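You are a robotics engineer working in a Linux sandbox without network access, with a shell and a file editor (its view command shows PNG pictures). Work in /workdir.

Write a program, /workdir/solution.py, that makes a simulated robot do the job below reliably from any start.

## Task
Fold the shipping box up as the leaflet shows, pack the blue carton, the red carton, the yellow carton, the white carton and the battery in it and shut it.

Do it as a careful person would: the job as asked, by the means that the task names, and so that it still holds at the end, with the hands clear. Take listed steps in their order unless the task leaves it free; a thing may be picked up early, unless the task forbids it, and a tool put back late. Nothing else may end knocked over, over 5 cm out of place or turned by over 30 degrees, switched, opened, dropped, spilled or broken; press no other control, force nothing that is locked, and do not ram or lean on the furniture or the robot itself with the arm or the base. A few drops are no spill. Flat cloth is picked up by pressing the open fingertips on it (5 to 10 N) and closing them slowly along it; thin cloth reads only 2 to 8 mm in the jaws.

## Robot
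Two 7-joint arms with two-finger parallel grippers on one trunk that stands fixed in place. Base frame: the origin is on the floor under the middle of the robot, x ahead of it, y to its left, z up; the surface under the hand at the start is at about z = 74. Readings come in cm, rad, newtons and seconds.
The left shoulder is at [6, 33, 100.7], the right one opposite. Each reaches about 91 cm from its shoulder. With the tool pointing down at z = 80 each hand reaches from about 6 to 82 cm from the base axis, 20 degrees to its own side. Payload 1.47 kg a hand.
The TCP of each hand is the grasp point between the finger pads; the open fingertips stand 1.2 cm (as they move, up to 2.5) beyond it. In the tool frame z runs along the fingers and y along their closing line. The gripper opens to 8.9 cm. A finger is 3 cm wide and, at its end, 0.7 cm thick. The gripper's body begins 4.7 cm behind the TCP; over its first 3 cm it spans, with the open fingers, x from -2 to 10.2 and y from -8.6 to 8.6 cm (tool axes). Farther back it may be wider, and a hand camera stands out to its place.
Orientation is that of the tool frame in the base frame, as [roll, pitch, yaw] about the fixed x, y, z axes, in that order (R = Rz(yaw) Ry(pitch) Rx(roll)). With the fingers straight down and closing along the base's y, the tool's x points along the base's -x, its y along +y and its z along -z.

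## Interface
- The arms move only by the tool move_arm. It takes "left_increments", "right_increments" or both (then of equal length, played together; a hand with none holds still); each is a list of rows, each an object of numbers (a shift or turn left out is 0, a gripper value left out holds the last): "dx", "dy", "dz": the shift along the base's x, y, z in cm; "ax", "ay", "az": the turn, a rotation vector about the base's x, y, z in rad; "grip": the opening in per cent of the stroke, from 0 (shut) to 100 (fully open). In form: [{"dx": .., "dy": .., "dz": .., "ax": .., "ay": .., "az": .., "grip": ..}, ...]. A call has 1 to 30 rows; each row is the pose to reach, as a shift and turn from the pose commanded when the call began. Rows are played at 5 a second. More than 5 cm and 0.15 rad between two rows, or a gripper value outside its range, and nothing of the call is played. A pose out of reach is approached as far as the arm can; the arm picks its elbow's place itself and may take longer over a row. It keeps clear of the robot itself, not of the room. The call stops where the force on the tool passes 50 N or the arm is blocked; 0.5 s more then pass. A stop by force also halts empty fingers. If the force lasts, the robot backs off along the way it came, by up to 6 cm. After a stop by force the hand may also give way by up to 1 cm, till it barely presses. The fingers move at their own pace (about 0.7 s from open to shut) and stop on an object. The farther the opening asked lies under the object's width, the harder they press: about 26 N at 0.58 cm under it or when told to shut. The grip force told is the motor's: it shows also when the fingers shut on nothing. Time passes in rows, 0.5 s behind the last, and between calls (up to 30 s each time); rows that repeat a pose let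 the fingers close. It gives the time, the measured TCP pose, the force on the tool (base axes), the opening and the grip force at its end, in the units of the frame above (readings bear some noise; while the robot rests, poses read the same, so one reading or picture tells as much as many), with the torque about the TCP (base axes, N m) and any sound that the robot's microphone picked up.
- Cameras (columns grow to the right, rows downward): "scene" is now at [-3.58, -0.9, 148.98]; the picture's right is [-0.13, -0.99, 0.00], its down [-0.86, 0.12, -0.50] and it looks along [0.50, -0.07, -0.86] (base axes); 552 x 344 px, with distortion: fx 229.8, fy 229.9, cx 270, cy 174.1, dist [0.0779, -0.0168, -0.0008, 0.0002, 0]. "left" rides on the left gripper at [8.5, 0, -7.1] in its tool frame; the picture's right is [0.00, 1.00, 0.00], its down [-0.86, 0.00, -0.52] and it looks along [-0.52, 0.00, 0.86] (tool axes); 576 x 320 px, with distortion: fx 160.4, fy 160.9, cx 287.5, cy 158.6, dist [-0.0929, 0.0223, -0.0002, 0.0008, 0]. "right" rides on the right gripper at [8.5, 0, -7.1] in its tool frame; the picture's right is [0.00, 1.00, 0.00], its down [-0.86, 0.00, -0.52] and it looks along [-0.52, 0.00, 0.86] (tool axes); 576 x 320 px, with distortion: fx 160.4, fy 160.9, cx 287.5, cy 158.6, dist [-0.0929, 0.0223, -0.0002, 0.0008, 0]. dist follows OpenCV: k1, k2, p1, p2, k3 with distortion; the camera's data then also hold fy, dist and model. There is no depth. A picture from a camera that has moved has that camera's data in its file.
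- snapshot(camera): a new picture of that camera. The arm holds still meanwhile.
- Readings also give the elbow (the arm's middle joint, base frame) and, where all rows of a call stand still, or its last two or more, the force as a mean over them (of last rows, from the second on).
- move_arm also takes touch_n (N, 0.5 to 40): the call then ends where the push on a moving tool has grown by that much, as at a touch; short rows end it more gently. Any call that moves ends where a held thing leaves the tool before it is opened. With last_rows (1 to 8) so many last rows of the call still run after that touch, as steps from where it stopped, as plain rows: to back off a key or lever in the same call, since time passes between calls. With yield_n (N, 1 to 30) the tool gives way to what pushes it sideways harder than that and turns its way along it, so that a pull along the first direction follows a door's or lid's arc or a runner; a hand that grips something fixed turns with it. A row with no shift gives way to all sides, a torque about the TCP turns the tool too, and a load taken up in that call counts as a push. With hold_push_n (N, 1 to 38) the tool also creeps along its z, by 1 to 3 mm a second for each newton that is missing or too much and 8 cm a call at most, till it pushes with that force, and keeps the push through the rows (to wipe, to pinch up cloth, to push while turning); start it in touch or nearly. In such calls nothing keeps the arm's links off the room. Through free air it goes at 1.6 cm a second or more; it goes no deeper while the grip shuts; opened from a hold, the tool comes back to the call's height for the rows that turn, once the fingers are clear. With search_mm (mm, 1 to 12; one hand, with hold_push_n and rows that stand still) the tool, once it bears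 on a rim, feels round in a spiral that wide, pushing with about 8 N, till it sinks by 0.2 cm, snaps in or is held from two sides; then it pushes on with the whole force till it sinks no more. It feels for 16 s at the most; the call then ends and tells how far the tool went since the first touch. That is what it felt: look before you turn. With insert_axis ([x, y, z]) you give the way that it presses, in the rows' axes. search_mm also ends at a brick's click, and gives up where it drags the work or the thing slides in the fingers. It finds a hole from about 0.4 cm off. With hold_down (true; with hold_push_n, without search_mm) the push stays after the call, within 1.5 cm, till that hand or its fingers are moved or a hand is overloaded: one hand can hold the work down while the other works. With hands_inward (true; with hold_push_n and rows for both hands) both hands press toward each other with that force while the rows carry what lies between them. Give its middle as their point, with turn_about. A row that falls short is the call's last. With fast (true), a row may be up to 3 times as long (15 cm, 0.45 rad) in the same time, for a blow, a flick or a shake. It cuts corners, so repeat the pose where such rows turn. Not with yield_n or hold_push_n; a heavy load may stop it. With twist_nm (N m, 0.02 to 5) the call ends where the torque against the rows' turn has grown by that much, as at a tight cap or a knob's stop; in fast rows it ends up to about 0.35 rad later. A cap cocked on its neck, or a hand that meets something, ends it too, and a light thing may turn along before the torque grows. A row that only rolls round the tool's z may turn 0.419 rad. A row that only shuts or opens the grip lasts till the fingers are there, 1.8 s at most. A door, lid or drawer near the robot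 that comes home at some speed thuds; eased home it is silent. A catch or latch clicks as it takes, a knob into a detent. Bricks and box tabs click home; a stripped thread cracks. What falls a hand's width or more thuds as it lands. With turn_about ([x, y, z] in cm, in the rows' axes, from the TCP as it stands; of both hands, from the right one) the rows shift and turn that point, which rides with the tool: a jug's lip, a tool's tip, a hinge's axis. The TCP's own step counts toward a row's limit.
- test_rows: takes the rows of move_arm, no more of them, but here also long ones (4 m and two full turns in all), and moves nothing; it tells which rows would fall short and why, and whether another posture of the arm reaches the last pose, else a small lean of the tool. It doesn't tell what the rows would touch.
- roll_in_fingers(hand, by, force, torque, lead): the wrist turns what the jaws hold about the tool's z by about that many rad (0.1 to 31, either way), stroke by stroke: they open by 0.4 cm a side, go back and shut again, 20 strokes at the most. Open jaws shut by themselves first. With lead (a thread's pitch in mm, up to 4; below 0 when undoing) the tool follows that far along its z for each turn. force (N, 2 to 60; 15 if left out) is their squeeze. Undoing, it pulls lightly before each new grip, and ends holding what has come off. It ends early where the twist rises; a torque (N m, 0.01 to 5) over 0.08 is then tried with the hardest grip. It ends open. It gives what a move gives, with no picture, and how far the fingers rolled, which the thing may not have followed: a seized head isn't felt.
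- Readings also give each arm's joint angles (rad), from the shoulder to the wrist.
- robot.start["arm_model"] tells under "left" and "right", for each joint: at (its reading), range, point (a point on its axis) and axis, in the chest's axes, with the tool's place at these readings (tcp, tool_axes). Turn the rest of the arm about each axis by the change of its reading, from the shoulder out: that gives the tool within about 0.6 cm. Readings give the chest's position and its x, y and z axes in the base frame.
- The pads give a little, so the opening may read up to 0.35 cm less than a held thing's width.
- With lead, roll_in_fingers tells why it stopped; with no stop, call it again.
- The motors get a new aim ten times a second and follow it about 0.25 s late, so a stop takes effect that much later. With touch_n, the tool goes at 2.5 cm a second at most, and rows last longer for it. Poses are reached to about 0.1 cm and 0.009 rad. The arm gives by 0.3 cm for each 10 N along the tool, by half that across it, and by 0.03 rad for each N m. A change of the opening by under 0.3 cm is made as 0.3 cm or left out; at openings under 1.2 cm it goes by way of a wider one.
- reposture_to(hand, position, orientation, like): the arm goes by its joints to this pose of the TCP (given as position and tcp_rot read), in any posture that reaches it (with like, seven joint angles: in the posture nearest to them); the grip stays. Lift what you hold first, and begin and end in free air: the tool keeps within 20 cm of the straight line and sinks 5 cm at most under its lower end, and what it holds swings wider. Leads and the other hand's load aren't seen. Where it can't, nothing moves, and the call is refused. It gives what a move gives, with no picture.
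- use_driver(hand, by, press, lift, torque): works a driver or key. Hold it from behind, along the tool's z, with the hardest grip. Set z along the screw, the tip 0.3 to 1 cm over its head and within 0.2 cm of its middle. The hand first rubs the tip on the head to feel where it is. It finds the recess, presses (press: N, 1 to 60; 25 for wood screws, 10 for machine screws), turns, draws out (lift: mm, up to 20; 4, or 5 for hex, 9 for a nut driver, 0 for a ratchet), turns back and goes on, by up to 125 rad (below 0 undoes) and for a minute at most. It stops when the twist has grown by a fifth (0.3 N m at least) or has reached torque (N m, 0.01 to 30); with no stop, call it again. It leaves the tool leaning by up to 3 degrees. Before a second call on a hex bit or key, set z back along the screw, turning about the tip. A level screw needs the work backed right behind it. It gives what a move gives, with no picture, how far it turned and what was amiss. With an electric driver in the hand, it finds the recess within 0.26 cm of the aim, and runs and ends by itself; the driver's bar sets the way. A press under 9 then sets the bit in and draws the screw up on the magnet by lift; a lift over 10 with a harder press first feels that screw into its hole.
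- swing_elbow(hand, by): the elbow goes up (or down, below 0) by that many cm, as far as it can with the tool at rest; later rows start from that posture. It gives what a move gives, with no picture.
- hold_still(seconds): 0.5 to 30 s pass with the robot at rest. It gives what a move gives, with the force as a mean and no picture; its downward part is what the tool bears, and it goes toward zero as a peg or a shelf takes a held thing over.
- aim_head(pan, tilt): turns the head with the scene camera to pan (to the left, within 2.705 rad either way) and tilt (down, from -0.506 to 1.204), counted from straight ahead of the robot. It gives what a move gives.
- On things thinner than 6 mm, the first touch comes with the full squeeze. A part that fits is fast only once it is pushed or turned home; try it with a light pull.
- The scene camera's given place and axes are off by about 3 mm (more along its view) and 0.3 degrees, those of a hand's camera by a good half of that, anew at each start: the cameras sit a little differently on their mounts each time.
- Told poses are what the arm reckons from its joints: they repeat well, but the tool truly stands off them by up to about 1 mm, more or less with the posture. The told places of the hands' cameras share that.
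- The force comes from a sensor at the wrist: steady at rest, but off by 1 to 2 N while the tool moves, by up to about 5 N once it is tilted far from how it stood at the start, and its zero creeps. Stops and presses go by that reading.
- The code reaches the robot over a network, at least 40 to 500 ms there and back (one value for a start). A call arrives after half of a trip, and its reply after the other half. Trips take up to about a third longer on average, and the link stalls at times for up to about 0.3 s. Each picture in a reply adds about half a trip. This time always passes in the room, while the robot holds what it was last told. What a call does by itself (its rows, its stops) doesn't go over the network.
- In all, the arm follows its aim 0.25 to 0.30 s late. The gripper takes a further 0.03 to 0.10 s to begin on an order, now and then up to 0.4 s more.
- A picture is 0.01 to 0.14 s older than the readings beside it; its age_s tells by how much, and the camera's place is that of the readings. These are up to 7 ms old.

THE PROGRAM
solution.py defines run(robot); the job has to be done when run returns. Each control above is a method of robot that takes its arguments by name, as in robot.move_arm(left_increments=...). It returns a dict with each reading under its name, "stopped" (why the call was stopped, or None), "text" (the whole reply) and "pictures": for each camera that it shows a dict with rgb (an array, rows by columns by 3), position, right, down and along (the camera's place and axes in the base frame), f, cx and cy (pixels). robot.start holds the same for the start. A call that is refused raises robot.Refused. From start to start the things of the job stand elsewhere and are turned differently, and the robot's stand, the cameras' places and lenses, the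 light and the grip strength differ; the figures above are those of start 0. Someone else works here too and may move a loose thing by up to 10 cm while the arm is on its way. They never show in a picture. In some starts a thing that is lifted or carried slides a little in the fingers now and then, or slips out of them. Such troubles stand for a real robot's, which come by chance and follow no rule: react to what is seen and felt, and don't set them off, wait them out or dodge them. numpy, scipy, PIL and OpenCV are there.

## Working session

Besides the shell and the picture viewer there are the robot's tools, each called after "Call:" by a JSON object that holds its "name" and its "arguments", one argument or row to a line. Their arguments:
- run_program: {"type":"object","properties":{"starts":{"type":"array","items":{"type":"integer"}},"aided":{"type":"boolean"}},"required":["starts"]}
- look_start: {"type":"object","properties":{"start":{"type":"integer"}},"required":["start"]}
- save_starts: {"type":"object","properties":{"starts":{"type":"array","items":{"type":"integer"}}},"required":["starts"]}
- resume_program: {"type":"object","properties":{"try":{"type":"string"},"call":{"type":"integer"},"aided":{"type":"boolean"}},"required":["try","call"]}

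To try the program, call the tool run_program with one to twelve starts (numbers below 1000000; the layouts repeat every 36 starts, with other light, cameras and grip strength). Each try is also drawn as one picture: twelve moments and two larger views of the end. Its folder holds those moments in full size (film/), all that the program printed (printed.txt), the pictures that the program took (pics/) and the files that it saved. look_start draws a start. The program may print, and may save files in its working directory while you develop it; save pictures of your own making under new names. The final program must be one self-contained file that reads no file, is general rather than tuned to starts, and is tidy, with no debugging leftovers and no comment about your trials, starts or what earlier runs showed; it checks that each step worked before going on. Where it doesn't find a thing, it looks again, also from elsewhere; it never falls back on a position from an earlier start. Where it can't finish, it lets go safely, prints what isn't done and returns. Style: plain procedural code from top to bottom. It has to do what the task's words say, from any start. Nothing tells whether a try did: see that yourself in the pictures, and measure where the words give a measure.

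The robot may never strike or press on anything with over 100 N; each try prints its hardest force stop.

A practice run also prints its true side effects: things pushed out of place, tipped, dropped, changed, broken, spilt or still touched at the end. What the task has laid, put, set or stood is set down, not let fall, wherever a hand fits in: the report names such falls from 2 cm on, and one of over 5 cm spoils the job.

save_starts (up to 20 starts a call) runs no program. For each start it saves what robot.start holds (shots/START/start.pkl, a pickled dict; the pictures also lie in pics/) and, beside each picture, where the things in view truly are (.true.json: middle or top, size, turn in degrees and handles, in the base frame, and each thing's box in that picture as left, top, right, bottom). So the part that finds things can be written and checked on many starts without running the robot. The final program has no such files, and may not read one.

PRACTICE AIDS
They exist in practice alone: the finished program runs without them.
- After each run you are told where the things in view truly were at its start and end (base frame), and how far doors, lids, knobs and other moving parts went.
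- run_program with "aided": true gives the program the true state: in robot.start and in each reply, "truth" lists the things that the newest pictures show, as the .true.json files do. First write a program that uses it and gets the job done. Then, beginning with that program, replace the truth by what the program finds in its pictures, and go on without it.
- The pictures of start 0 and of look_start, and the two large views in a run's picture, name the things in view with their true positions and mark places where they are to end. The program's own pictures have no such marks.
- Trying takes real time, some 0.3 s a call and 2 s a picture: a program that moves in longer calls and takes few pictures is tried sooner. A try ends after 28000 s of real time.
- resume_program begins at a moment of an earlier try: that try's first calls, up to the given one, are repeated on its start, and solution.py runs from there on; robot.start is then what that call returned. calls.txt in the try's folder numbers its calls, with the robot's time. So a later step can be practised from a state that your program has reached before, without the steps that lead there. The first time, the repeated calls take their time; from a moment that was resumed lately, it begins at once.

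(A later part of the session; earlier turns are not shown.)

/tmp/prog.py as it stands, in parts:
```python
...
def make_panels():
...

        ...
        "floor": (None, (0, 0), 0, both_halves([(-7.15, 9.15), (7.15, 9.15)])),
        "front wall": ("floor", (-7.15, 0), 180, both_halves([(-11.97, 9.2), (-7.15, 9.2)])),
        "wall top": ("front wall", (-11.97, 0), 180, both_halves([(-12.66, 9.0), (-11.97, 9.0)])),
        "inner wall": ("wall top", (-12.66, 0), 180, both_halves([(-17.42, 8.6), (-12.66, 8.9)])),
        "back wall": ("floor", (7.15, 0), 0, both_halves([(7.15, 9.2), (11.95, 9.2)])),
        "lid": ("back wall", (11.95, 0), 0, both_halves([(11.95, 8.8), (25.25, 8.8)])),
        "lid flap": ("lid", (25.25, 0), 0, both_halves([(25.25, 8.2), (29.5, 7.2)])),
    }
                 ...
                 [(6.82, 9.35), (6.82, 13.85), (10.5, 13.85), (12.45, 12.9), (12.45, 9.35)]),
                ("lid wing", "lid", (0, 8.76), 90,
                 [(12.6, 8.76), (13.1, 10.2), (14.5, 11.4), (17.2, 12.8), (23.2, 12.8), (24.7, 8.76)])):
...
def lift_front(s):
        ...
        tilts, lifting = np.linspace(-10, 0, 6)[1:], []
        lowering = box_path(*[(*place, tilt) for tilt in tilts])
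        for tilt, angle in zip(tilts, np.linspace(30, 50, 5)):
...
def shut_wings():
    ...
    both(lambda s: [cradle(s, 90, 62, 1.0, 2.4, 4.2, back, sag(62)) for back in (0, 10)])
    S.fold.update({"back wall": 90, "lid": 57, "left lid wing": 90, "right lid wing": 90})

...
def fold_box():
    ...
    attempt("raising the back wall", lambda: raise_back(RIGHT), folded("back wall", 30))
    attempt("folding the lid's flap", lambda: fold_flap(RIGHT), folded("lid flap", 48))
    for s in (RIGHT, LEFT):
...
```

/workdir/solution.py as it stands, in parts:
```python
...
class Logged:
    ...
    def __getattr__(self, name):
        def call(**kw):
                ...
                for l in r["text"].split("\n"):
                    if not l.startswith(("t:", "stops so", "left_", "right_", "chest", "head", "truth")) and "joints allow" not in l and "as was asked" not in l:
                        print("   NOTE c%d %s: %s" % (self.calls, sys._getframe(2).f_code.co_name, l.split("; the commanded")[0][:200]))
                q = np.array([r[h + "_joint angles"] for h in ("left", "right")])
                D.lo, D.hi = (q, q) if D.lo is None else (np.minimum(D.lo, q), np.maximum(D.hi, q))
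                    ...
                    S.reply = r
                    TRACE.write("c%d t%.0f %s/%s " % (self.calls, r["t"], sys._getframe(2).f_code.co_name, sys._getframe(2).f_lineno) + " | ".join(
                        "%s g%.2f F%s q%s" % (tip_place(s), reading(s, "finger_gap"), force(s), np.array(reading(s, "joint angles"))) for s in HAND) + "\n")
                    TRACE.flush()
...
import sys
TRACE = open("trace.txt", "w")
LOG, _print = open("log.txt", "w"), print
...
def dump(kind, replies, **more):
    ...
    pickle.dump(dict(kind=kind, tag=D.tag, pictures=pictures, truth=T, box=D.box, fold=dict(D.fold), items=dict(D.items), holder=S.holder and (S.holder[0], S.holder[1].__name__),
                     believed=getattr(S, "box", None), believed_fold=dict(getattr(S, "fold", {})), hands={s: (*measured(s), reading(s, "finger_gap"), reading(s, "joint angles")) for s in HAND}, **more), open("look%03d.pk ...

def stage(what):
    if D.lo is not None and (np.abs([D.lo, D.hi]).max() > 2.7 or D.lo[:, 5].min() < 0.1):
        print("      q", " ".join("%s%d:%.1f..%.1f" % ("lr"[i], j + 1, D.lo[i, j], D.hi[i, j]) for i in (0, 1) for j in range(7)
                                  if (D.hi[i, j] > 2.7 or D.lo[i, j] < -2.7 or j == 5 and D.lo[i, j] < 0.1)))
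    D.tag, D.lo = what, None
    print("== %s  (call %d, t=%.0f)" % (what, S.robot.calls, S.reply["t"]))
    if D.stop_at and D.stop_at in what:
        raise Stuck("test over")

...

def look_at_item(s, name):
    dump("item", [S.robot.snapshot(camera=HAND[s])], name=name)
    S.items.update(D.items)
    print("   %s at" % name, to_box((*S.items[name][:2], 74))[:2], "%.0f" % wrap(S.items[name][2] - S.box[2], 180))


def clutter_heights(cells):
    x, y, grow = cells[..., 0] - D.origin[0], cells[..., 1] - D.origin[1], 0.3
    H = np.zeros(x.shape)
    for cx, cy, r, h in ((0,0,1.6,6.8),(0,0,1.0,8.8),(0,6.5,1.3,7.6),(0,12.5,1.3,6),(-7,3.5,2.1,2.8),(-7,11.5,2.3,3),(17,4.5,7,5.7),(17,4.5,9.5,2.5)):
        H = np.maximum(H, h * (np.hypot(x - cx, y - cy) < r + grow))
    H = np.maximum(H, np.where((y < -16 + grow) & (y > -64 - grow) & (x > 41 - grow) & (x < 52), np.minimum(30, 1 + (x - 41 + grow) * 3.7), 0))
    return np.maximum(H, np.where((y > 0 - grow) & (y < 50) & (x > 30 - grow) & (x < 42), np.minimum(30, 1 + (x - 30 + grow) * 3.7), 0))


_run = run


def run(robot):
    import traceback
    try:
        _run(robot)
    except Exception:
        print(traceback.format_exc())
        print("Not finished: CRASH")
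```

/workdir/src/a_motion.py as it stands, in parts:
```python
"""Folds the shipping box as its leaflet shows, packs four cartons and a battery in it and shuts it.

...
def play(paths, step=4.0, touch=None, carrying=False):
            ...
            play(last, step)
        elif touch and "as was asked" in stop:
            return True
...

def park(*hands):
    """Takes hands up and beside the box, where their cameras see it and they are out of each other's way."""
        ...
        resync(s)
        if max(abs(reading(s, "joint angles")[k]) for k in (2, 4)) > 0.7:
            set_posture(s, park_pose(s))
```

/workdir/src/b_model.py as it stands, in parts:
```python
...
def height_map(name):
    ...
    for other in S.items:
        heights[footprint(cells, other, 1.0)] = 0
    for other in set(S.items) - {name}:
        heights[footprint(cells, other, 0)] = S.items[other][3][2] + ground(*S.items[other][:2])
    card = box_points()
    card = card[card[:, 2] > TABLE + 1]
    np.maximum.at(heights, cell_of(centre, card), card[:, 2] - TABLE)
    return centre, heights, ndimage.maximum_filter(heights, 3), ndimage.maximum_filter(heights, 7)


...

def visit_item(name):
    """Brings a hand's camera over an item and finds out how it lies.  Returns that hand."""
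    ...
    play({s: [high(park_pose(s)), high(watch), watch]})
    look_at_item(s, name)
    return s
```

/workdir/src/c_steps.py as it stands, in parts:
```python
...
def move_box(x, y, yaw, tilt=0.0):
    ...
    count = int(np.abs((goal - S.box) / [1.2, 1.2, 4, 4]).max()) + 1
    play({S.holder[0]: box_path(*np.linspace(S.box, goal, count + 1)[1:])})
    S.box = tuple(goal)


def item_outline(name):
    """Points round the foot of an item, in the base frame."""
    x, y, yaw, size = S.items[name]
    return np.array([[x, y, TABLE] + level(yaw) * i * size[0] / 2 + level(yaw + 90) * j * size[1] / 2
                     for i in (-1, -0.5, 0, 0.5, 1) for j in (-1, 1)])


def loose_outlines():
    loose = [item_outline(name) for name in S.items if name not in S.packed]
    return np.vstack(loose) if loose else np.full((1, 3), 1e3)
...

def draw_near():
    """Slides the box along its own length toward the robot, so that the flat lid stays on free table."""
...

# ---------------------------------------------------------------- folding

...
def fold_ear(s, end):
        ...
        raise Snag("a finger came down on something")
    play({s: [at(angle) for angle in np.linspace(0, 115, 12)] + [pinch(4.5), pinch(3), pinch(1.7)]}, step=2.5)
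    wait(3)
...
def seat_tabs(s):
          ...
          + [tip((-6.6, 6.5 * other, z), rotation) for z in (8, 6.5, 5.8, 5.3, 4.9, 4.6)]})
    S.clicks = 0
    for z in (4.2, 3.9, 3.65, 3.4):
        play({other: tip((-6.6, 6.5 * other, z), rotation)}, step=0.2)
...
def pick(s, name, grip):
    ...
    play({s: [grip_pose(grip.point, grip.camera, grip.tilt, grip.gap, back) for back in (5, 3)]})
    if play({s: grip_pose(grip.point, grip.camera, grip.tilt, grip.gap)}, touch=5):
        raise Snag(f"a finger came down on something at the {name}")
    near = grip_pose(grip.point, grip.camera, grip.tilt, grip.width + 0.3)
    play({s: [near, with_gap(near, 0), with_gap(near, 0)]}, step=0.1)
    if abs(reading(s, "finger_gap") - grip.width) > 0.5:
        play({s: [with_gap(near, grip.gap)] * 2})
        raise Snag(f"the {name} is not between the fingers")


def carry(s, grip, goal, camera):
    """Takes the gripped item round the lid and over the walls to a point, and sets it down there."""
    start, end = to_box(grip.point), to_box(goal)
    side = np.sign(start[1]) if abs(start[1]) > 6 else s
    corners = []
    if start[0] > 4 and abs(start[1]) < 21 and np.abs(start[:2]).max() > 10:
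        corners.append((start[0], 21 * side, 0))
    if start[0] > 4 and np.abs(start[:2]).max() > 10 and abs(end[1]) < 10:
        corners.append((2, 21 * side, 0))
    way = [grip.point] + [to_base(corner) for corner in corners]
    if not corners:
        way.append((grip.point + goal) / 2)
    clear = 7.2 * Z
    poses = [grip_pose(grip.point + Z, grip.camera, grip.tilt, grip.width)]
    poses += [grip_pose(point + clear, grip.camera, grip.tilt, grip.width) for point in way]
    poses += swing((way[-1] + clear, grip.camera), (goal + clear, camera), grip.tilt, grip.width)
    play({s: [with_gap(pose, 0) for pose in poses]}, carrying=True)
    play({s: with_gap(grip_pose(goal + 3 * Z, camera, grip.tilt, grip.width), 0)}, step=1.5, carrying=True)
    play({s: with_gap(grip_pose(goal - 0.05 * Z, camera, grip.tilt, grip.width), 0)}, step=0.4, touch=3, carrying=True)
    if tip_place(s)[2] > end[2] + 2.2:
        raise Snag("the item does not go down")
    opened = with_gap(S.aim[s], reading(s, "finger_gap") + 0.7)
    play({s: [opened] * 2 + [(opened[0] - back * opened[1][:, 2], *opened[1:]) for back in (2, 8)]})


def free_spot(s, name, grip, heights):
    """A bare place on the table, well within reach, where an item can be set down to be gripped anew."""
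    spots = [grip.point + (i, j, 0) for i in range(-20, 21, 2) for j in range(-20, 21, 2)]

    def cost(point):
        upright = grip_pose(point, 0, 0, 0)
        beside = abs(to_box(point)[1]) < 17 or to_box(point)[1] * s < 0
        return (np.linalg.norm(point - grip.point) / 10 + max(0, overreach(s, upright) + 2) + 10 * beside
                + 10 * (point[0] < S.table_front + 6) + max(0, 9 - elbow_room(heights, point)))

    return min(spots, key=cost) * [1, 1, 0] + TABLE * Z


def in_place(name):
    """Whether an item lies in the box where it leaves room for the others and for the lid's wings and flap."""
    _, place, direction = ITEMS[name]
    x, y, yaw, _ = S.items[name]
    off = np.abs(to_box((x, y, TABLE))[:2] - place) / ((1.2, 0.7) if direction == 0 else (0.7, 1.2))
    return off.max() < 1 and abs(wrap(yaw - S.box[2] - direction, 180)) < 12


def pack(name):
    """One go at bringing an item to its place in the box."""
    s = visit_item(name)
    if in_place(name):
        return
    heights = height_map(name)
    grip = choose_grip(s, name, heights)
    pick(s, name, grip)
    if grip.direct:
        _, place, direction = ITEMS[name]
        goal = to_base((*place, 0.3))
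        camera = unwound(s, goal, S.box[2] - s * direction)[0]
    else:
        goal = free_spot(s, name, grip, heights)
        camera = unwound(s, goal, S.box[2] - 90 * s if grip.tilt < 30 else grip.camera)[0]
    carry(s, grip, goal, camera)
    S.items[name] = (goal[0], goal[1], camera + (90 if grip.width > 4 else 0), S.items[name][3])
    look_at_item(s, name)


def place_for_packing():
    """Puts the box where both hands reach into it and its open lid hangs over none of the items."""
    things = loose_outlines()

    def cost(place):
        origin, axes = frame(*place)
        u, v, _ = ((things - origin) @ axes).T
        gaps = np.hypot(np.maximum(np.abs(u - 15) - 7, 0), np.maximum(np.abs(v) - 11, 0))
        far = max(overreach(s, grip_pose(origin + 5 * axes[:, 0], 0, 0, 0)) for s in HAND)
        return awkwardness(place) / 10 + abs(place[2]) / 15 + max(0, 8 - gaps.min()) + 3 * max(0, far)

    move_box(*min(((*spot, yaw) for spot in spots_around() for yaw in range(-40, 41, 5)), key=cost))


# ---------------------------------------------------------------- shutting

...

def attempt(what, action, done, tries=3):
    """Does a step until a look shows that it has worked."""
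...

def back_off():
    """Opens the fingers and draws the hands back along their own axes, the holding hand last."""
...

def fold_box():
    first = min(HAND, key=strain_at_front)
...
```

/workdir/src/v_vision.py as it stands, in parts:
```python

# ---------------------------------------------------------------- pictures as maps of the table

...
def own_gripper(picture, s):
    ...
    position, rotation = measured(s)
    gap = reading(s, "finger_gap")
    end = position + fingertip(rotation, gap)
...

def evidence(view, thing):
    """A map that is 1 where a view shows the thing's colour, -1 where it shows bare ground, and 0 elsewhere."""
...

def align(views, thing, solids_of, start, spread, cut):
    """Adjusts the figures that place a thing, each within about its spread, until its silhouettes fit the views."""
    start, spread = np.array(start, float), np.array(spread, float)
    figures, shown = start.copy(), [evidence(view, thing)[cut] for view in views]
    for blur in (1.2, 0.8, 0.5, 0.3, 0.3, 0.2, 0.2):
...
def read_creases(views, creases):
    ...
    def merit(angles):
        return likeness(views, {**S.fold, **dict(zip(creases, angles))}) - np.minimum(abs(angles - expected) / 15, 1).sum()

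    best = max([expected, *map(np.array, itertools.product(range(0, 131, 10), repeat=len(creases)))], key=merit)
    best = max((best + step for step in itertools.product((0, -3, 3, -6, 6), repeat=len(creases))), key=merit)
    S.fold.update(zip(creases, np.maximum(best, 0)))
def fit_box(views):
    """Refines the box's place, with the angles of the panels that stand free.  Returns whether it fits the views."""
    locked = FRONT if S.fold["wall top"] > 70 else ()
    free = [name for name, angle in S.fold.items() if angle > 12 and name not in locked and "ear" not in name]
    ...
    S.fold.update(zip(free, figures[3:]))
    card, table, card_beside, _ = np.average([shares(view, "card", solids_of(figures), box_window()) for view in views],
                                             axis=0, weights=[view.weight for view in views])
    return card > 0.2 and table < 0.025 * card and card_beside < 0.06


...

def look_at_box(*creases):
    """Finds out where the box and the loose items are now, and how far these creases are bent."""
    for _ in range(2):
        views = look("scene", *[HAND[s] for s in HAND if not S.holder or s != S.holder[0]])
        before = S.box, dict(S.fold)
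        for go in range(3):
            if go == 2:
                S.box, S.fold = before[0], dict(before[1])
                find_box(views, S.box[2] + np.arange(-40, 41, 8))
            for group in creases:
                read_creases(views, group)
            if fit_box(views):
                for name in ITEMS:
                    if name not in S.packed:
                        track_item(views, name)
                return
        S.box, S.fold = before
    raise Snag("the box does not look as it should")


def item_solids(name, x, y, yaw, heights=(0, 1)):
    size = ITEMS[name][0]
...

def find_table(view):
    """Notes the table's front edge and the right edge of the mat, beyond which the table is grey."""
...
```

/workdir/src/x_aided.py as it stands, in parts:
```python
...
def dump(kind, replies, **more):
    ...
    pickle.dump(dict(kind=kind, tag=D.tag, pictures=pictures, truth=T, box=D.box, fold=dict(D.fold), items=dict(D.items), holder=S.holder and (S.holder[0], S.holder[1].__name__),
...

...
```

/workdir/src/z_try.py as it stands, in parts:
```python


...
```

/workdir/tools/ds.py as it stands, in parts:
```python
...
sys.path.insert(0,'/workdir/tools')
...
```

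```bash
cd /workdir; export OMP_NUM_THREADS=1; python - <<'E'
p='/workdir/src/v_vision.py'; t=open(p).read()
def rep(a,b):
    global t
    assert a in t,a
    t=t.replace(a,b,1)
rep('''    best = max([expected, *map(np.array, itertools.product(range(0, 131, 10), repeat=len(creases)))], key=merit)
''','''    choices = [(5,) if name == "wall top" else range(0, 131, 10) for name in creases]
    best = max([expected, *map(np.array, itertools.product(*choices))], key=merit)
''')
open(p,'w').write(t)
E
cat > tools/v4.py <<'E'
import sys,time; sys.path.insert(0,'/workdir/tools')
from ds import *
np.set_printoptions(precision=1,suppress=True,linewidth=200)
m=build(); S=m.S
def groups(tag):
    for k in m.PANELS:
        if k in tag and ('side' in k or 'ear' in k): return [(k,)]
    if 'front wall' in tag: return [('front wall','wall top','inner wall')]
    if 'back wall' in tag: return [('back wall',)]
    if "lid's flap" in tag: return [('lid flap',)]
    if 'lowering' in tag: return [('back wall','lid'),('left lid wing',),('right lid wing',)]
    if ' wing' in tag: return [(tag.split()[-2]+' lid wing',)]
    if 'tucking' in tag: return [('lid',),('lid flap',)]
    return []
real=m.shares; Q=[]
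def spy(v,thing,*a):
    r=real(v,thing,*a)
    if thing=='card': Q.append((v.weight,*r))
    return r
m.shares=spy
for d in sys.argv[1:]:
    st=int(d.split('_start')[1]); E=[]; IE=[]; QQ=[]
    for f in sorted(glob.glob('/workdir/runs/'+d+'/look*.pkl'))[1:]:
        L=pickle.load(open(f,'rb'))
        if L['tag']=='survey':
            setup(m,L,st); S.items={}; S.packed=[]; S.free=np.zeros((len(m.LEVELS),*m.MAP_X.shape),bool)
        setup(m,L); S.robot=types.SimpleNamespace(snapshot=lambda camera:L); S.holder=L['holder']
        if L['kind']=='item':
            n=L['name']; T=L['items'][n]; S.items[n]=(T[0]+.4,T[1]-.3,T[2]+5,T[3]); ok=m.track_item(m.look(*L['pictures']),n)
            if not ok: print(d,f[-7:-4],n,'not seen',n in S.items)
            else: e=np.subtract(S.items[n][:3],T[:3]); IE.append((np.hypot(*e[:2]),abs(m.wrap(e[2],180))))
            if m.ground(*T[:2]): S.packed.append(n)
            continue
        S.box=tuple(np.array(L['believed'])+np.r_[np.random.randn(3)*[.2,.2,.5],0]); S.fold=dict(L.get('believed_fold') or L['fold']); G=groups(L['tag']); Q.clear()
        try: m.look_at_box(*G)
        except m.Snag: print(d,f[-7:-4],L['tag'],'SNAG',np.array(Q[:3]).round(3).tolist()); continue
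        q=np.array(Q[-(2 if S.holder else 3):]); q=np.average(q[:,1:],0,q[:,0]); QQ.append((q[0],q[1]/q[0],q[2]))
        e=np.subtract(S.box,L['box'])[:3]; E.append(e)
        bad={k:(round(S.fold[k]),round(L['fold'][k])) for k in S.fold if abs(S.fold[k]-L['fold'][k])>(4 if k in('back wall','lid') else 15)}
        if bad or np.hypot(*e[:2])>.6 or abs(e[2])>1.5: print(d,f[-7:-4],L['tag'],e,bad)
        for n,T in L['items'].items():
            if n not in S.packed and (n not in S.items or np.hypot(S.items[n][0]-T[0],S.items[n][1]-T[1])>1): print(' ',f[-7:-4],n,'lost' if n not in S.items else 'off',end='')
    E=np.array(E); QQ=np.array(QQ); print('\n==',d,'mean',E.mean(0).round(2).tolist(),'sd',E.std(0).round(2).tolist(),'Q',QQ[:,0].min().round(2),QQ[:,1:].max(0).round(3).tolist(),'items',np.max(IE,0).round(2).tolist() if IE else '',flush=True)
E
(python tools/v4.py 056_start25 056_start7 056_start4 > /tmp/o1 2>&1 & python tools/v4.py 056_start16 056_start9 056_start32 > /tmp/o2 2>&1; wait; cat /tmp/o1 /tmp/o2 | cut -c1-330)
```

```text
056_start25 012 locking the front wall [-0.   0.1 -0.1] {'wall top': (11, 86), 'inner wall': (132, 93)}
  018 white carton lost  019 white carton lost  020 white carton lost  022 red carton lost  022 white carton lost  023 white carton lost  024 white carton lost  028 white carton lost  032 white carton lost  036 white carton lost
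== 056_start25 mean [0.09, -0.01, 0.02] sd [0.06, 0.09, 0.24] Q 0.59 [0.02, 0.006] items [0.4, 1.18]
056_start7 012 locking the front wall [ 0.  -0.2  0.8] {'wall top': (11, 85), 'inner wall': (136, 94)}
  016 white carton off  017 white carton off  020 yellow carton lost  022 yellow carton lost  024 yellow carton lost
== 056_start7 mean [0.04, 0.01, -0.02] sd [0.06, 0.13, 0.33] Q 0.73 [0.011, 0.003] items 
056_start4 002 survey SNAG [[0.332, 0.979, 0.021, 0.013, 0.861], [1.021, 0.91, 0.027, 0.0, 0.652], [1.017, 0.922, 0.022, 0.0, 0.678]]
  003 battery off  004 battery off  008 battery off  009 battery off  010 battery lost  011 battery lost056_start4 012 locking the front wall [-0.1  0.  -0.1] {'wall top': (8, 88), 'inner wall': (137, 91)}
  012 battery lost  013 battery lost056_start4 014 folding in the left back ear SNAG [[0.332, 0.867, 0.008, 0.002, 0.775], [1.021, 0.896, 0.034, 0.0, 0.845], [0.332, 0.867, 0.008, 0.0, 0.776]]
  015 battery lost  016 battery lost  017 battery lost  018 battery lost  019 battery lost  020 battery lost  021 yellow carton lost  021 battery lost  022 battery lost  023 battery lost  024 battery lost  025 battery lost  026 battery lost  030 battery lost  034 battery lost  038 battery lost  042 battery lost056_start4 048 squ
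056_start4 049 lowering the wings into the box SNAG [[0.332, 0.953, 0.03, 0.016, 0.984], [1.018, 0.96, 0.035, 0.051, 0.866], [1.017, 0.974, 0.016, 0.002, 0.996]]
056_start4 050 tucking in the flap SNAG [[0.332, 0.941, 0.059, 0.006, 0.994], [1.023, 0.946, 0.038, 0.0, 1.0], [1.02, 0.965, 0.03, 0.0, 1.0]]

== 056_start4 mean [0.1, 0.16, 0.35] sd [0.15, 0.16, 0.31] Q 0.58 [0.025, 0.025] items [0.49, 2.16]
  004 battery lost  008 red carton off  009 battery lost  011 battery lost  012 battery lost056_start16 013 locking the front wall [ 0.2 -0.1  0.4] {'wall top': (8, 88), 'inner wall': (136, 91)}
  022 yellow carton off  023 red carton lost  023 yellow carton off  023 battery lost  024 red carton lost  024 yellow carton off  024 battery lost  029 yellow carton lost  033 yellow carton lost056_start16 049 tucking in the flap [ 0.3 -0.1 -0. ] {'lid': (85, 90)}

== 056_start16 mean [0.15, -0.09, 0.09] sd [0.07, 0.1, 0.36] Q 0.6 [0.018, 0.027] items [0.45, 2.8]
  002 blue carton lost  003 blue carton lost  004 blue carton lost  005 blue carton lost  005 white carton off  005 battery off  006 blue carton lost  006 white carton off  007 blue carton lost  007 white carton off  008 blue carton lost  009 blue carton lost  010 blue carton lost  011 blue carton lost056_start9 012 locking the 
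  012 blue carton lost  013 battery lost  015 battery lost  016 battery lost  017 battery lost  018 yellow carton lost  018 battery lost  019 yellow carton lost  019 battery lost  020 yellow carton lost  021 yellow carton lost  022 yellow carton lost  023 yellow carton lost  024 yellow carton lost
== 056_start9 mean [0.06, 0.12, -0.07] sd [0.07, 0.05, 0.23] Q 0.7 [0.019, 0.004] items 
  007 battery off  008 battery off  009 battery off056_start32 011 raising the front wall [0.1 0.2 0.2] {'inner wall': (3, 24)}
  020 blue carton lost056_start32 047 tucking in the flap [-0.   0.1  0.2] {'lid flap': (65, 90)}

== 056_start32 mean [-0.0, 0.1, 0.08] sd [0.05, 0.16, 0.27] Q 0.6 [0.017, 0.009] items [0.37, 2.38]
```

```bash
cd /workdir; export OMP_NUM_THREADS=1; python - <<'E'
def rep(a,b):
    global t
    assert a in t,a
    t=t.replace(a,b,1)
def between(a,b): return t[t.index(a):t.index(b)] if b else t[t.index(a):]
p='/workdir/src/v_vision.py'; t=open(p).read()
rep(between("def evidence(","def align("),'''def evidence(view, thing, cut=np.s_[:, :]):
    """A map that is 1 where a view shows the thing's colour, -1 where it shows bare ground, and 0 elsewhere."""
    u, v, _ = np.moveaxis(to_box(np.dstack([MAP_X[cut], MAP_Y[cut], 0 * MAP_X[cut] + TABLE])), -1, 0)
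    bare = view.masks["table"][cut] | view.masks["card"][cut] & (np.abs(u) < 8) & (np.abs(v) < 10)
    return np.float32(np.where(view.masks[thing][cut], 1, -1.0 * bare))


''')
t=t.replace("evidence(view, thing)[cut]","evidence(view, thing, cut)")
rep('''np.minimum(abs(angles - expected) / 15, 1).sum()
''','''min(3, abs(angles - expected).sum() / 5)
''')
rep('''[(5,) if name == "wall top" else range(0, 131, 10) for name in creases]''','''[range(0, {"wall top": 1, "inner wall": 101}.get(name, 131), 10) for name in creases]''')
rep('''    card, table, card_beside, _ = np.average([shares(view, "card", solids_of(figures), box_window()) for view in views],
                                             axis=0, weights=[view.weight for view in views])
    return card > 0.2 and table < 0.025 * card and card_beside < 0.06
''','''    card, table, card_beside, _ = np.average([shares(view, "card", solids_of(figures), box_window()) for view in views],
                                             axis=0, weights=[view.weight for view in views])
    return card > 0.2 and table < 0.07 * card and card_beside < 0.12
''')
rep(between("def look_at_box(","def item_solids("),'''def look_at_box(*creases):
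    """Finds out where the box and the items are now, and how far these groups of creases are bent."""
    views = look("scene", *[HAND[s] for s in free_hands()])
    place, fold = S.box, S.fold
    for lost in (False, True):
        S.box, S.fold = place, dict(fold)
        if lost:
            find_box(views, place[2] + np.arange(-40, 41, 8))
        for group in creases:
            read_creases(views, group)
        if fit_box(views):
            break
    else:
        S.box, S.fold = place, fold
        raise Snag("the box does not look as it should")
    for name in ITEMS if S.fold["lid"] < 30 else ():
        track_item(views, name)


''')
rep(between("def find_table(",None),'''def look_at_item(s, name):
    if not track_item(look(HAND[s]), name):
        S.items.pop(name, None)
        raise Snag(f"the {name} is not where it was thought to be")


def watch(s, point, height=15):
    """Takes a hand from beside the box to where its camera sees a point of the table."""
    away = (point - shoulder(s)) * [1, 1, 0]
    camera = bearing(away)
    pose = watch_pose(shoulder(s) + level(camera) * np.clip(np.linalg.norm(away) - 5, 36, 68), camera, height)
    play({s: [shifted(park_pose(s), 5 * Z), shifted(pose, (20 - height) * Z), pose]})


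def find_items():
    """Looks over the table from more and more places until every item has been seen."""
    for ahead, aside in ((20, 22), (5, 30), (-6, 22), (28, 30), (0, 5)):
        for s in HAND:
            if len(S.items) < len(ITEMS):
                watch(s, np.array([min(S.box[0] + ahead, 74), S.box[1] + aside * s, TABLE]), 17)
                views = look("scene", HAND[s])
                for name in ITEMS:
                    track_item(views, name)
                play({s: shifted(S.aim[s], 3 * Z)})
                park(s)


def find_table(view):
    """Notes the table's front edge and the right edge of the mat, beyond which the table is grey."""
    mat = ndimage.binary_opening(view.masks["mat"], np.ones((12, 12)))
    if not mat.any():
        raise Stuck("the table is not in sight")
    stretch = (view.eye[2] - TABLE) / (view.eye[2] - PLANE)
    S.table_front, S.mat_edge = view.eye[:2] + stretch * ([MAP_X[mat].min(), MAP_Y[mat].min()] - view.eye[:2])


def calibrate(views):
    """Finds how the cameras truly sit on their mounts, from views of the flat blank at two turns of each wrist."""
    cameras = list(S.mount)

    def solids_of(figures, view):
        shift, rotation = mount_error(view.axes, figures[3:].reshape(-1, 6)[cameras.index(view.camera)])
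        return [view.eye + (corners - view.eye - shift) @ rotation for corners in box_solids(figures, S.fold)]

    spread = np.ravel([np.array([1, 1, 1.7, 1, 1, 1]) * (0.3 if camera == "scene" else 0.17) for camera in cameras])
    figures = align(views, "card", solids_of, [*S.box[:3], *0 * spread], [1, 1, 2, *spread], box_window())
    if max(shares(view, "card", solids_of(figures, view), box_window())[1] for view in views) > 0.04:
        raise Snag("the blank has moved between the views")
    S.box, S.mount = (*figures[:3], 0.0), dict(zip(cameras, figures[3:].reshape(-1, 6)))


def survey():
    """Finds the table and the flat blank, and calibrates the cameras on the blank."""
    S.mount = {camera: np.zeros(6) for camera in S.mount}
    pictures = {camera: S.robot.snapshot(camera=camera)["pictures"][camera] for camera in S.mount}
    find_table(make_view("scene", pictures["scene"]))
    find_box([make_view(*picture) for picture in pictures.items()], np.arange(-64, 65, 8))
    play({s: with_gap(S.aim[s], 0) for s in HAND})
    for s in HAND:
        set_posture(s, park_pose(s))
    views = look(*S.mount)
    if not fit_box(views):
        raise Snag("the blank has not been found")
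    for s in HAND:
        play({s: watch_pose(to_base((4, 0, 0)) + 8 * s * V, -90 * s, 17)})
        views += look(HAND[s])
        park(s)
    calibrate(views)
    S.blank = np.array(S.box)
    S.free[:, draw(SimpleNamespace(eye=1e4 * Z), box_solids(S.box, S.fold), np.s_[0:, 0:]) > 0] = True
''')
open(p,'w').write(t)

p='/workdir/src/a_motion.py'; t=open(p).read()
rep('''def park(*hands):''','''def free_hands():
    return [s for s in HAND if not S.holder or s != S.holder[0]]


def park(*hands):''')
open(p,'w').write(t)

p='/workdir/src/b_model.py'; t=open(p).read()
t=t[:t.index("def visit_item(")].rstrip()+"\n"
rep("footprint(cells, other, 1.0)","footprint(cells, other, 1.3)")
rep('''    card = box_points()
''','''    card = box_points()
    under = np.zeros_like(heights, bool)
    under[cell_of(centre, card)] = True
    heights[ndimage.binary_dilation(under, iterations=3) & (heights > 3.5)] = 0
''')
t=t.replace('''    under = np.zeros_like(heights, bool)
    under[cell_of(centre, card)] = True
    heights[ndimage.binary_dilation(under, iterations=3) & (heights > 3.5)] = 0
''','')
open(p,'w').write(t)

p='/workdir/src/c_steps.py'; t=open(p).read()
rep('''    play({S.holder[0]: box_path(*np.linspace(S.box, goal, count + 1)[1:])})
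    S.box = tuple(goal)
''','''    play({S.holder[0]: box_path(*np.linspace(S.box, goal, count + 1)[1:])})
    packed = {name: (to_box((*item[:2], TABLE)), item[2] - S.box[2]) for name, item in S.items.items() if in_box(name)}
    S.box = tuple(goal)
    for name, (point, skew) in packed.items():
        S.items[name] = (*to_base(point)[:2], yaw + skew, S.items[name][3])


def in_box(name):
    return name in S.items and ground(*S.items[name][:2]) > 0
''')
rep("if name not in S.packed]","if not in_box(name)]")
rep('''    S.clicks = 0
    for z in (4.2''','''    for z in (4.2''')
rep('''    play({s: [at(angle) for angle in np.linspace(0, 115, 12)] + [pinch(4.5)''','''    play({s: [at(angle) for angle in np.linspace(0, 115, 12)] + [pinch(4.5)''')
rep('''    if play({s: grip_pose(grip.point, grip.camera, grip.tilt, grip.gap)}, touch=5):
        raise Snag(f"a finger came down on something at the {name}")
''','''    if play({s: grip_pose(grip.point, grip.camera, grip.tilt, grip.gap)}, touch=5):
        # The item may lie on another one: it is then gripped at the height that the fingers have got to.
        grip.point[2] = TABLE + tip_place(s)[2] - 0.2
''')
rep(between("def carry(","def free_spot("),'''def carry(s, grip, goal, camera):
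    """Takes the gripped item round the lid and over the walls to a point, and sets it down there."""
    start, end = to_box(grip.point), to_box(goal)
    side = np.sign(start[1]) if abs(start[1]) > 6 else s
    corners = []
    if start[0] > 4 and abs(start[1]) < 21 and np.abs(start[:2]).max() > 10:
        corners.append((start[0], 21 * side, 0))
    if start[0] > 4 and np.abs(start[:2]).max() > 10 and abs(end[1]) < 10:
        corners.append((2, 21 * side, 0))
    way = [grip.point] + [to_base(corner) for corner in corners]
    if not corners:
        way.append((grip.point + goal) / 2)
    clear = 7.2 * Z
    poses = [grip_pose(grip.point + Z, grip.camera, grip.tilt, grip.width)]
    poses += [grip_pose(point + clear, grip.camera, grip.tilt, grip.width) for point in way]
    poses += swing((way[-1] + clear, grip.camera), (goal + clear, camera), grip.tilt, grip.width)
    poses = [with_gap(pose, 0) for pose in poses]
    play({s: poses}, carrying=True)
    if not lower(s, grip, goal, camera):
        play({s: poses[:0:-1]}, carrying=True)
        lower(s, grip, grip.point, grip.camera)
        release(s)
        raise Snag("the item does not go down at its place")
    release(s)


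def lower(s, grip, goal, camera):
    """Lowers the gripped item until it touches.  Returns whether it has got down to the ground."""
    if abs(reading(s, "finger_gap") - grip.width) > 0.6:
        raise Snag("the item has slipped from the fingers")
    for height, step in ((3, 1.5), (-0.05, 0.4)):
        if play({s: with_gap(grip_pose(goal + height * Z, camera, grip.tilt, grip.width), 0)}, step, 3, carrying=True):
            break
    return tip_place(s)[2] < goal[2] - TABLE + 1.9 + 1.1 * sind(grip.tilt)


def release(s):
    position, rotation, gap = with_gap(S.aim[s], reading(s, "finger_gap") + 0.7)
    play({s: [(position - back * rotation[:, 2], rotation, gap) for back in (0, 0, 2, 8)]})


''')
rep('''    if abs(reading(s, "finger_gap") - grip.width) > 0.5:
        play({s: [with_gap(near, grip.gap)] * 2})
        raise Snag(f"the {name} is not between the fingers")
''','''    if not ITEMS[name][0][2] - 0.5 < reading(s, "finger_gap") < grip.width + 0.5:
        play({s: [with_gap(near, grip.gap)] * 2})
        raise Snag(f"the {name} is not between the fingers")
    grip.width = reading(s, "finger_gap")
''')
rep(between("def in_place(","# ---------------------------------------------------------------- shutting"),'''def in_place(name):
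    """Whether an item lies in the box where it leaves room for the others."""
    if not stowed(name):
        return False
    _, place, direction = ITEMS[name]
    x, y, yaw, _ = S.items[name]
    off = np.abs(to_box((x, y, TABLE))[:2] - place) / ((1.2, 0.7) if direction == 0 else (0.7, 1.2))
    return off.max() < 1 and abs(wrap(yaw - S.box[2] - direction, 180)) < 12


def stowed(name):
    """Whether an item lies in the box and out of the way of the lid's wings and flap."""
    if not in_box(name):
        return False
    u, v, _ = to_box(item_outline(name)).T
    return u.min() > -5.7 and u.max() < 7.3 and np.abs(v).max() < 8.4


def clearance(place, points):
    """How far points on the table lie from the box and from under its open lid."""
    origin, axes = frame(*place)
    u, v, _ = ((points - origin) @ axes).T
    return np.hypot(np.maximum(np.abs(u - 7.3) - 14.7, 0), np.maximum(np.abs(v) - np.where(u > 8, 11, 9.4), 0)).min()


def packing_place():
    """Where both hands reach into the box and it leaves room round the items that are still to be packed."""
    things = loose_outlines()

    def cost(place):
        far = max(overreach(s, grip_pose(frame(*place)[0] + 5 * level(place[2]), 0, 0, 0)) for s in HAND)
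        return awkwardness(place) / 10 + abs(place[2]) / 15 + max(0, 7 - clearance(place, things)) + 3 * max(0, far)

    return min(((*spot, yaw) for spot in spots_around() for yaw in range(-40, 41, 5)), key=cost)


def hold_packed(s):
    hold_front(s, 3.2)


def lies_at(place):
    return np.hypot(place[0] - S.box[0], place[1] - S.box[1]) < 2 and abs(place[2] - S.box[2]) < 6


def slide_box(place):
    take_hold(RIGHT, hold_packed if any(map(in_box, ITEMS)) else hold_front)
    move_box(*place)
    let_go()


def pack_next():
    """One go at bringing the next item to its place.  An item that has given trouble lets the others go first."""
    name = min((name for name in ITEMS if not in_place(name)), key=lambda name: S.goes[name] // 3)
    S.goes[name] += 1
    find_items()
    if name not in S.items:
        raise Snag(f"the {name} is nowhere to be seen")
    if not in_box(name) and clearance(S.box, item_outline(name)) < 3 and not lies_at(packing_place()):
        slide_box(packing_place())
        look_at_box()
    point = np.array([*S.items[name][:2], TABLE])
    v = to_box(point)[1]
    s = int(np.sign(v)) if abs(v) > 10 else LEFT if point[1] > S.box[1] else RIGHT
    if in_box(name):
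        s = RIGHT if ITEMS[name][1][1] < 0 or name == "yellow carton" else LEFT
    watch(s, point)
    look_at_item(s, name)
    if in_place(name):
        return
    heights = height_map(name)
    grip = choose_grip(s, name, heights)
    pick(s, name, grip)
    if grip.direct:
        _, place, direction = ITEMS[name]
        goal = to_base((*place, 0.3))
        camera = unwound(s, goal, S.box[2] - s * direction)[0]
    else:
        goal = free_spot(s, name, grip, heights)
        camera = unwound(s, goal, S.box[2] - 90 * s if grip.tilt < 30 else grip.camera)[0]
    del S.items[name]
    carry(s, grip, goal, camera)
    S.items[name] = (goal[0], goal[1], camera + (90 if grip.width > 4 else 0), ITEMS[name][0])
    look_at_item(s, name)


''')
rep(between("def attempt(","def back_off("),'''def attempt(what, action, done, *creases, goes=3):
    """Does a step until a look at the box, and at the creases that the step bends, shows that it has worked."""
    for _ in range(goes):
        if done():
            return
        stage(what)
        try:
            action()
            park(*free_hands())
            look_at_box(*creases)
        except (Snag, S.robot.Refused) as snag:
            print(f"{what}: {snag}")
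            recover(creases)
    if not done():
        raise Stuck(what)


def recover(creases):
    """Gets both hands clear and takes a fresh look, from farther out if the first one fails."""
    for aside in (0, 6):
        try:
            back_off()
            park(LEFT, RIGHT)
            play({s: shifted(park_pose(s), aside * (s * V + Z)) for s in HAND})
            look_at_box(*creases)
            return
        except (Snag, S.robot.Refused) as snag:
            print(f"looking again: {snag}")


''')
rep(between("def fold_box(",None),'''def fold(panel, action, angle):
    attempt(f"folding the {panel}", action, folded(panel, angle), [panel])


def fold_box():
    first, front = min(HAND, key=strain_at_front), FRONT[:3]
    for s in (first, -first):
        fold(f"{HAND[s]} side", lambda: fold_side(s), 66)
    for s in (-first, first):
        fold(f"{HAND[s]} front ear", lambda: fold_ear(s, -1), 72)
    attempt("raising the front wall", lambda: lift_front(first), folded("inner wall", 12), front)
    attempt("locking the front wall", lambda: fold_front(first), folded("wall top", 70), front, goes=4)
    attempt("drawing the box near", draw_near, lambda: lies_at(near_place()))
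    for s in (LEFT, RIGHT):
        fold(f"{HAND[s]} back ear", lambda: fold_ear(s, 1), 72)
    fold("back wall", lambda: raise_back(RIGHT), 30)
    fold("lid flap", lambda: fold_flap(RIGHT), 45)
    for s in (RIGHT, LEFT):
        fold(f"{HAND[s]} lid wing", lambda: fold_wing(s), 42)


def pack_box():
    place = packing_place()
    attempt("placing the box for packing", lambda: slide_box(place), lambda: lies_at(place) and not S.holder)
    attempt("packing the items", pack_next, lambda: all(map(stowed, ITEMS)), goes=18)


def shut_box():
    place = (*handy_spot(), 0)
    attempt("squaring the box", lambda: slide_box(place),
            lambda: abs(S.box[2]) < 8 and awkwardness(S.box) < awkwardness(place) + 3)
    lid, wings = ["back wall", "lid"], [[f"{side} lid wing"] for side in HAND.values()]
    attempt("lowering the wings into the box", shut_wings, folded("lid", 40), lid, *wings)
    attempt("tucking in the flap", lambda: tuck_flap(LEFT), lambda: S.fold["lid"] > 82 and S.fold["lid flap"] > 70,
            ["lid", "lid flap"])


def begin(robot):
    S.robot, S.reply = robot, robot.start
    S.aim = {s: (*measured(s), min(STROKE, reading(s, "finger_gap"))) for s in HAND}
    S.holder, S.clicks, S.items, S.goes = None, 0, {}, dict.fromkeys(ITEMS, 0)
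    S.box, S.fold, S.blank = (MAP_X.mean(), MAP_Y.mean(), 0.0, 0.0), dict.fromkeys(PANELS, 0.0), None
    S.mount, S.mat_colour = dict.fromkeys(("scene", *HAND.values())), {}
    S.table_front, S.mat_edge, S.free = -np.inf, -np.inf, np.zeros((len(LEVELS), *MAP_X.shape), bool)


def run(robot):
    begin(robot)
    try:
        attempt("finding the blank", survey, lambda: S.blank is not None)
        find_items()
        fold_box()
        pack_box()
        shut_box()
        print("Done: the box is folded, packed and shut.")
    except (Stuck, Snag, robot.Refused) as trouble:
        print(f"Not finished: gave up at {trouble}.")
        recover([])
''')
rep(between("def draw_near(","# ---------------------------------------------------------------- folding"),'''def near_place():
    """A place nearer the robot that the box gets to by sliding along its own length, its flat lid on free table."""
    spots = open_spots([-level(S.box[2])[:2] * way for way in np.arange(2, 10.1, 0.5)])
    return *min(spots, key=lambda spot: abs(spot[0] - 45)), S.box[2]


def draw_near(place):
    take_hold(RIGHT, hold_front)
    move_box(*place)


''')
rep('''    attempt("drawing the box near", draw_near, lambda: lies_at(near_place()))
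''','''    place = near_place()
    attempt("drawing the box near", lambda: draw_near(place), lambda: lies_at(place))
''')
open(p,'w').write(t)
E
cat > src/x_dev.py <<'E'


# ---------------------------------------------------------------- development only: truth and logging
import pickle, sys, traceback, time
np.set_printoptions(precision=1, suppress=True, linewidth=200)
D = SimpleNamespace(n=0, tag="", lo=None, hi=None, shots=[], box=None, fold={}, items={}, stop_at=STOP_AT)
TRACE, LOG, _print = open("trace.txt", "w"), open("log.txt", "w"), print


def print(*a):
    _print(*a, file=LOG, flush=True)
    _print("#", *a, file=TRACE, flush=True)
    if str(a[0]).startswith(("Not", "Done")):
        _print(*a)


class Logged:
    def __init__(self, robot):
        self.r, self.start, self.Refused, self.calls = robot, robot.start, robot.Refused, 0

    def __getattr__(self, name):
        def call(**kw):
            self.calls += 1
            try:
                r = getattr(self.r, name)(**kw)
            except self.Refused as e:
                print("   REFUSED", name, e)
                raise
            if name == "snapshot":
                D.shots.append((r["pictures"], r.get("truth", []), {k: v for k, v in S.reply.items() if k not in ("pictures", "truth")}))
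                return r
            who = sys._getframe(2)
            for l in r["text"].split("\n"):
                if not l.startswith(("t:", "stops so", "left_", "right_", "chest", "head", "truth")) and "joints allow" not in l and "as was asked" not in l:
                    print("   NOTE c%d %s: %s" % (self.calls, who.f_code.co_name, l.split("; the commanded")[0][:200]))
            q = np.array([r[h + "_joint angles"] for h in ("left", "right")])
            D.lo, D.hi = (q, q) if D.lo is None else (np.minimum(D.lo, q), np.maximum(D.hi, q))
            S.reply = r
            TRACE.write("c%d t%.0f %s/%s " % (self.calls, r["t"], who.f_code.co_name, who.f_lineno) + " | ".join(
                "%s g%.2f F%s q%s" % (tip_place(s), reading(s, "finger_gap"), force(s), np.array(reading(s, "joint angles"))) for s in HAND) + "\n")
            TRACE.flush()
            return r
        return call


def take_truth():
    T = []
    for _, truth, _ in D.shots:
        T += truth.get("things", truth) if isinstance(truth, dict) else truth
    D.fold, D.box, D.items = {}, None, []
    for t in T:
        if "now" in t and t["name"].startswith("shipping box"):
            D.fold[t["name"][13:]] = t["now"]
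        elif t["name"] == "shipping box":
            D.box = (t["centre"][0], t["centre"][1], wrap(t["yaw"] + 90), 0.0)
        elif t["name"] in ("carton", "battery"):
            D.items.append((*t["centre"], t["yaw"], max(t["size"])))
    return T


def state():
    return pickle.dumps({k: v for k, v in vars(S).items() if k not in ("robot", "reply", "free", "holder")} | dict(holder=S.holder and (S.holder[0], S.holder[1].__name__)))


def item_error(name):
    near = [t for t in D.items if t[4] == ITEMS[name][0][0]]
    if name not in S.items:
        return "%s:?" % name[:3]
    if not near:
        return ""
    t = min(near, key=lambda t: np.hypot(t[0] - S.items[name][0], t[1] - S.items[name][1]))
    return "%s:%.1f/%.0f" % (name[:3], np.hypot(t[0] - S.items[name][0], t[1] - S.items[name][1]), wrap(S.items[name][2] - t[3], 180))


def traced(name):
    real = globals()[name]

    def call(*a):
        D.shots, before, failed = [], state(), True
        try:
            real(*a)
            failed = False
        finally:
            T = take_truth()
            D.n += 1
            pickle.dump(dict(kind=name, args=a, tag=D.tag, shots=D.shots, before=before, after=state(), call=S.robot.calls, failed=failed), open("look%03d.pkl" % D.n, "wb"))
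            short = lambda k: "".join(w[0] for w in k.split()) if "flap" not in k else "flap"
            if name == "look_at_item":
                print("   L%d" % D.n, a[1], *([to_box((*S.items[a[1]][:2], 74))[:2], "%.0f" % wrap(S.items[a[1]][2] - S.box[2], 180)] if a[1] in S.items else []), item_error(a[1]))
            else:
                errors = [e for e in map(item_error, ITEMS) if e and (e[-1] == "?" or float(e[4:7].strip("/")) > 0.6)]
                print("   L%d box %.1f %.1f %.0f" % (D.n, *S.box[:3]), "err %.2f %.2f %.1f" % tuple(np.subtract(S.box, D.box)[:3]) if D.box else "",
                      *["%s=%.0f%s" % (short(k), v, "(%.0f)" % D.fold[k] if abs(D.fold.get(k, v) - v) > 3 and k not in ("wall top", "inner wall") or abs(D.fold.get(k, v) - v) > 15 else "") for k, v in S.fold.items()
                        if abs(v) > 3 and v not in (90, 96) or abs(D.fold.get(k, v) - v) > 15], *errors)
    globals()[name] = call


for _name in ("survey", "look_at_box", "look_at_item"):
    traced(_name)


def stage(what):
    if D.lo is not None and np.abs([D.lo, D.hi]).max() > 2.95:
        print("      q", " ".join("%s%d:%.1f..%.1f" % ("lr"[i], j + 1, D.lo[i, j], D.hi[i, j]) for i in (0, 1) for j in range(7) if D.hi[i, j] > 2.95 or D.lo[i, j] < -2.95))
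    D.tag, D.lo = what, None
    print("== %s  (call %d, t=%.0f)" % (what, S.robot.calls, S.reply["t"]))
    pickle.dump((state(), np.packbits(S.free)), open("state%03d.pkl" % S.robot.calls, "wb"))
    if D.stop_at and D.stop_at in what:
        raise KeyError("test over")


_run = run


def run(robot):
    try:
        _run(Logged(robot))
    except Exception:
        print(traceback.format_exc())
        print("Not finished: CRASH", repr(sys.exc_info()[1]))
    print("   cpu %.0f" % time.process_time())
E
cat > tools/build.sh <<'E'
#!/bin/bash
# build.sh dev|try|final [stop_at]
cd /workdir
MAIN="src/a_motion.py src/b_model.py src/v_vision.py src/c_steps.py"
if [ "$1" = dev ]; then (cat $MAIN; echo; echo "STOP_AT = '$2'"; cat src/x_dev.py) > solution.py; fi
if [ "$1" = try ]; then (cat $MAIN; echo; echo "STOP_AT = '$2'"; cat src/x_dev.py src/y_resume.py src/z_try.py) > solution.py; fi
if [ "$1" = final ]; then cat $MAIN | grep -v "^ *stage(what)$" > solution.py; fi
python -m py_compile solution.py && wc -l solution.py
E
tools/build.sh dev; python -m pyflakes solution.py 2>&1 | head; sed -i 's/S.packed=\[\]; //; s/            if m.ground(\*T\[:2\]): S.packed.append(n)//; s/if n not in S.packed and (n not/if S.fold["lid"]<30 and (n not/' tools/v4.py
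(python tools/v4.py 056_start25 056_start7 056_start4 > /tmp/o1 2>&1 & python tools/v4.py 056_start16 056_start9 056_start32 > /tmp/o2 2>&1; wait; cat /tmp/o1 /tmp/o2 | cut -c1-330)
```

```text
1704 solution.py
python3.13: No module named pyflakes
056_start25 012 locking the front wall [ 0.   0.1 -0.3] {'wall top': (6, 86)}
  018 battery off  019 battery lost  020 battery lost  046 red carton off  046 yellow carton lost
== 056_start25 mean [0.09, -0.02, 0.01] sd [0.06, 0.09, 0.23] Q 0.59 [0.02, 0.007] items [0.4, 1.39]
  016 white carton off  017 white carton off
== 056_start7 mean [0.04, 0.01, -0.01] sd [0.07, 0.13, 0.33] Q 0.73 [0.01, 0.003] items 
  002 battery lost  003 battery off  004 battery off  008 battery off  009 battery off  010 battery lost  011 battery lost056_start4 012 locking the front wall [-0.1  0.1 -0.1] {'wall top': (0, 88), 'inner wall': (109, 91)}
  012 battery lost  013 battery lost  014 battery lost  015 battery lost  016 battery lost  017 battery lost  018 battery lost  019 battery lost  020 battery lost  021 battery lost  022 battery lost  023 battery lost  024 battery lost  025 battery lost  026 battery lost  030 battery lost  034 battery lost  038 battery lost  042 
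== 056_start4 mean [0.1, 0.16, 0.29] sd [0.14, 0.15, 0.36] Q 0.58 [0.035, 0.024] items [0.49, 2.16]
  004 battery lost  008 red carton off  009 battery lost  011 battery lost  012 battery lost056_start16 013 locking the front wall [ 0.2 -0.1  0.4] {'wall top': (0, 88), 'inner wall': (108, 91)}
  041 white carton lost  045 white carton lost  046 white carton lost  047 blue carton lost  047 red carton off  047 white carton lost
== 056_start16 mean [0.15, -0.09, 0.12] sd [0.07, 0.1, 0.4] Q 0.6 [0.022, 0.027] items [0.45, 2.8]
  002 blue carton lost  003 blue carton lost  004 blue carton lost  005 blue carton lost  005 white carton off  005 battery off  006 blue carton lost  006 white carton off  006 battery off  007 blue carton lost  007 white carton off  007 battery off  008 blue carton lost  009 blue carton lost  010 blue carton lost  011 blue cart
  012 blue carton lost  013 battery lost  015 battery lost  016 battery lost  017 battery lost  018 battery lost  019 battery lost
== 056_start9 mean [0.06, 0.12, -0.08] sd [0.09, 0.06, 0.23] Q 0.7 [0.019, 0.031] items 
  007 battery off  008 battery off  009 battery off  044 battery off  045 red carton off  045 yellow carton off  045 battery off
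== 056_start32 mean [-0.01, 0.1, 0.05] sd [0.05, 0.16, 0.27] Q 0.6 [0.017, 0.009] items [0.38, 2.38]
```

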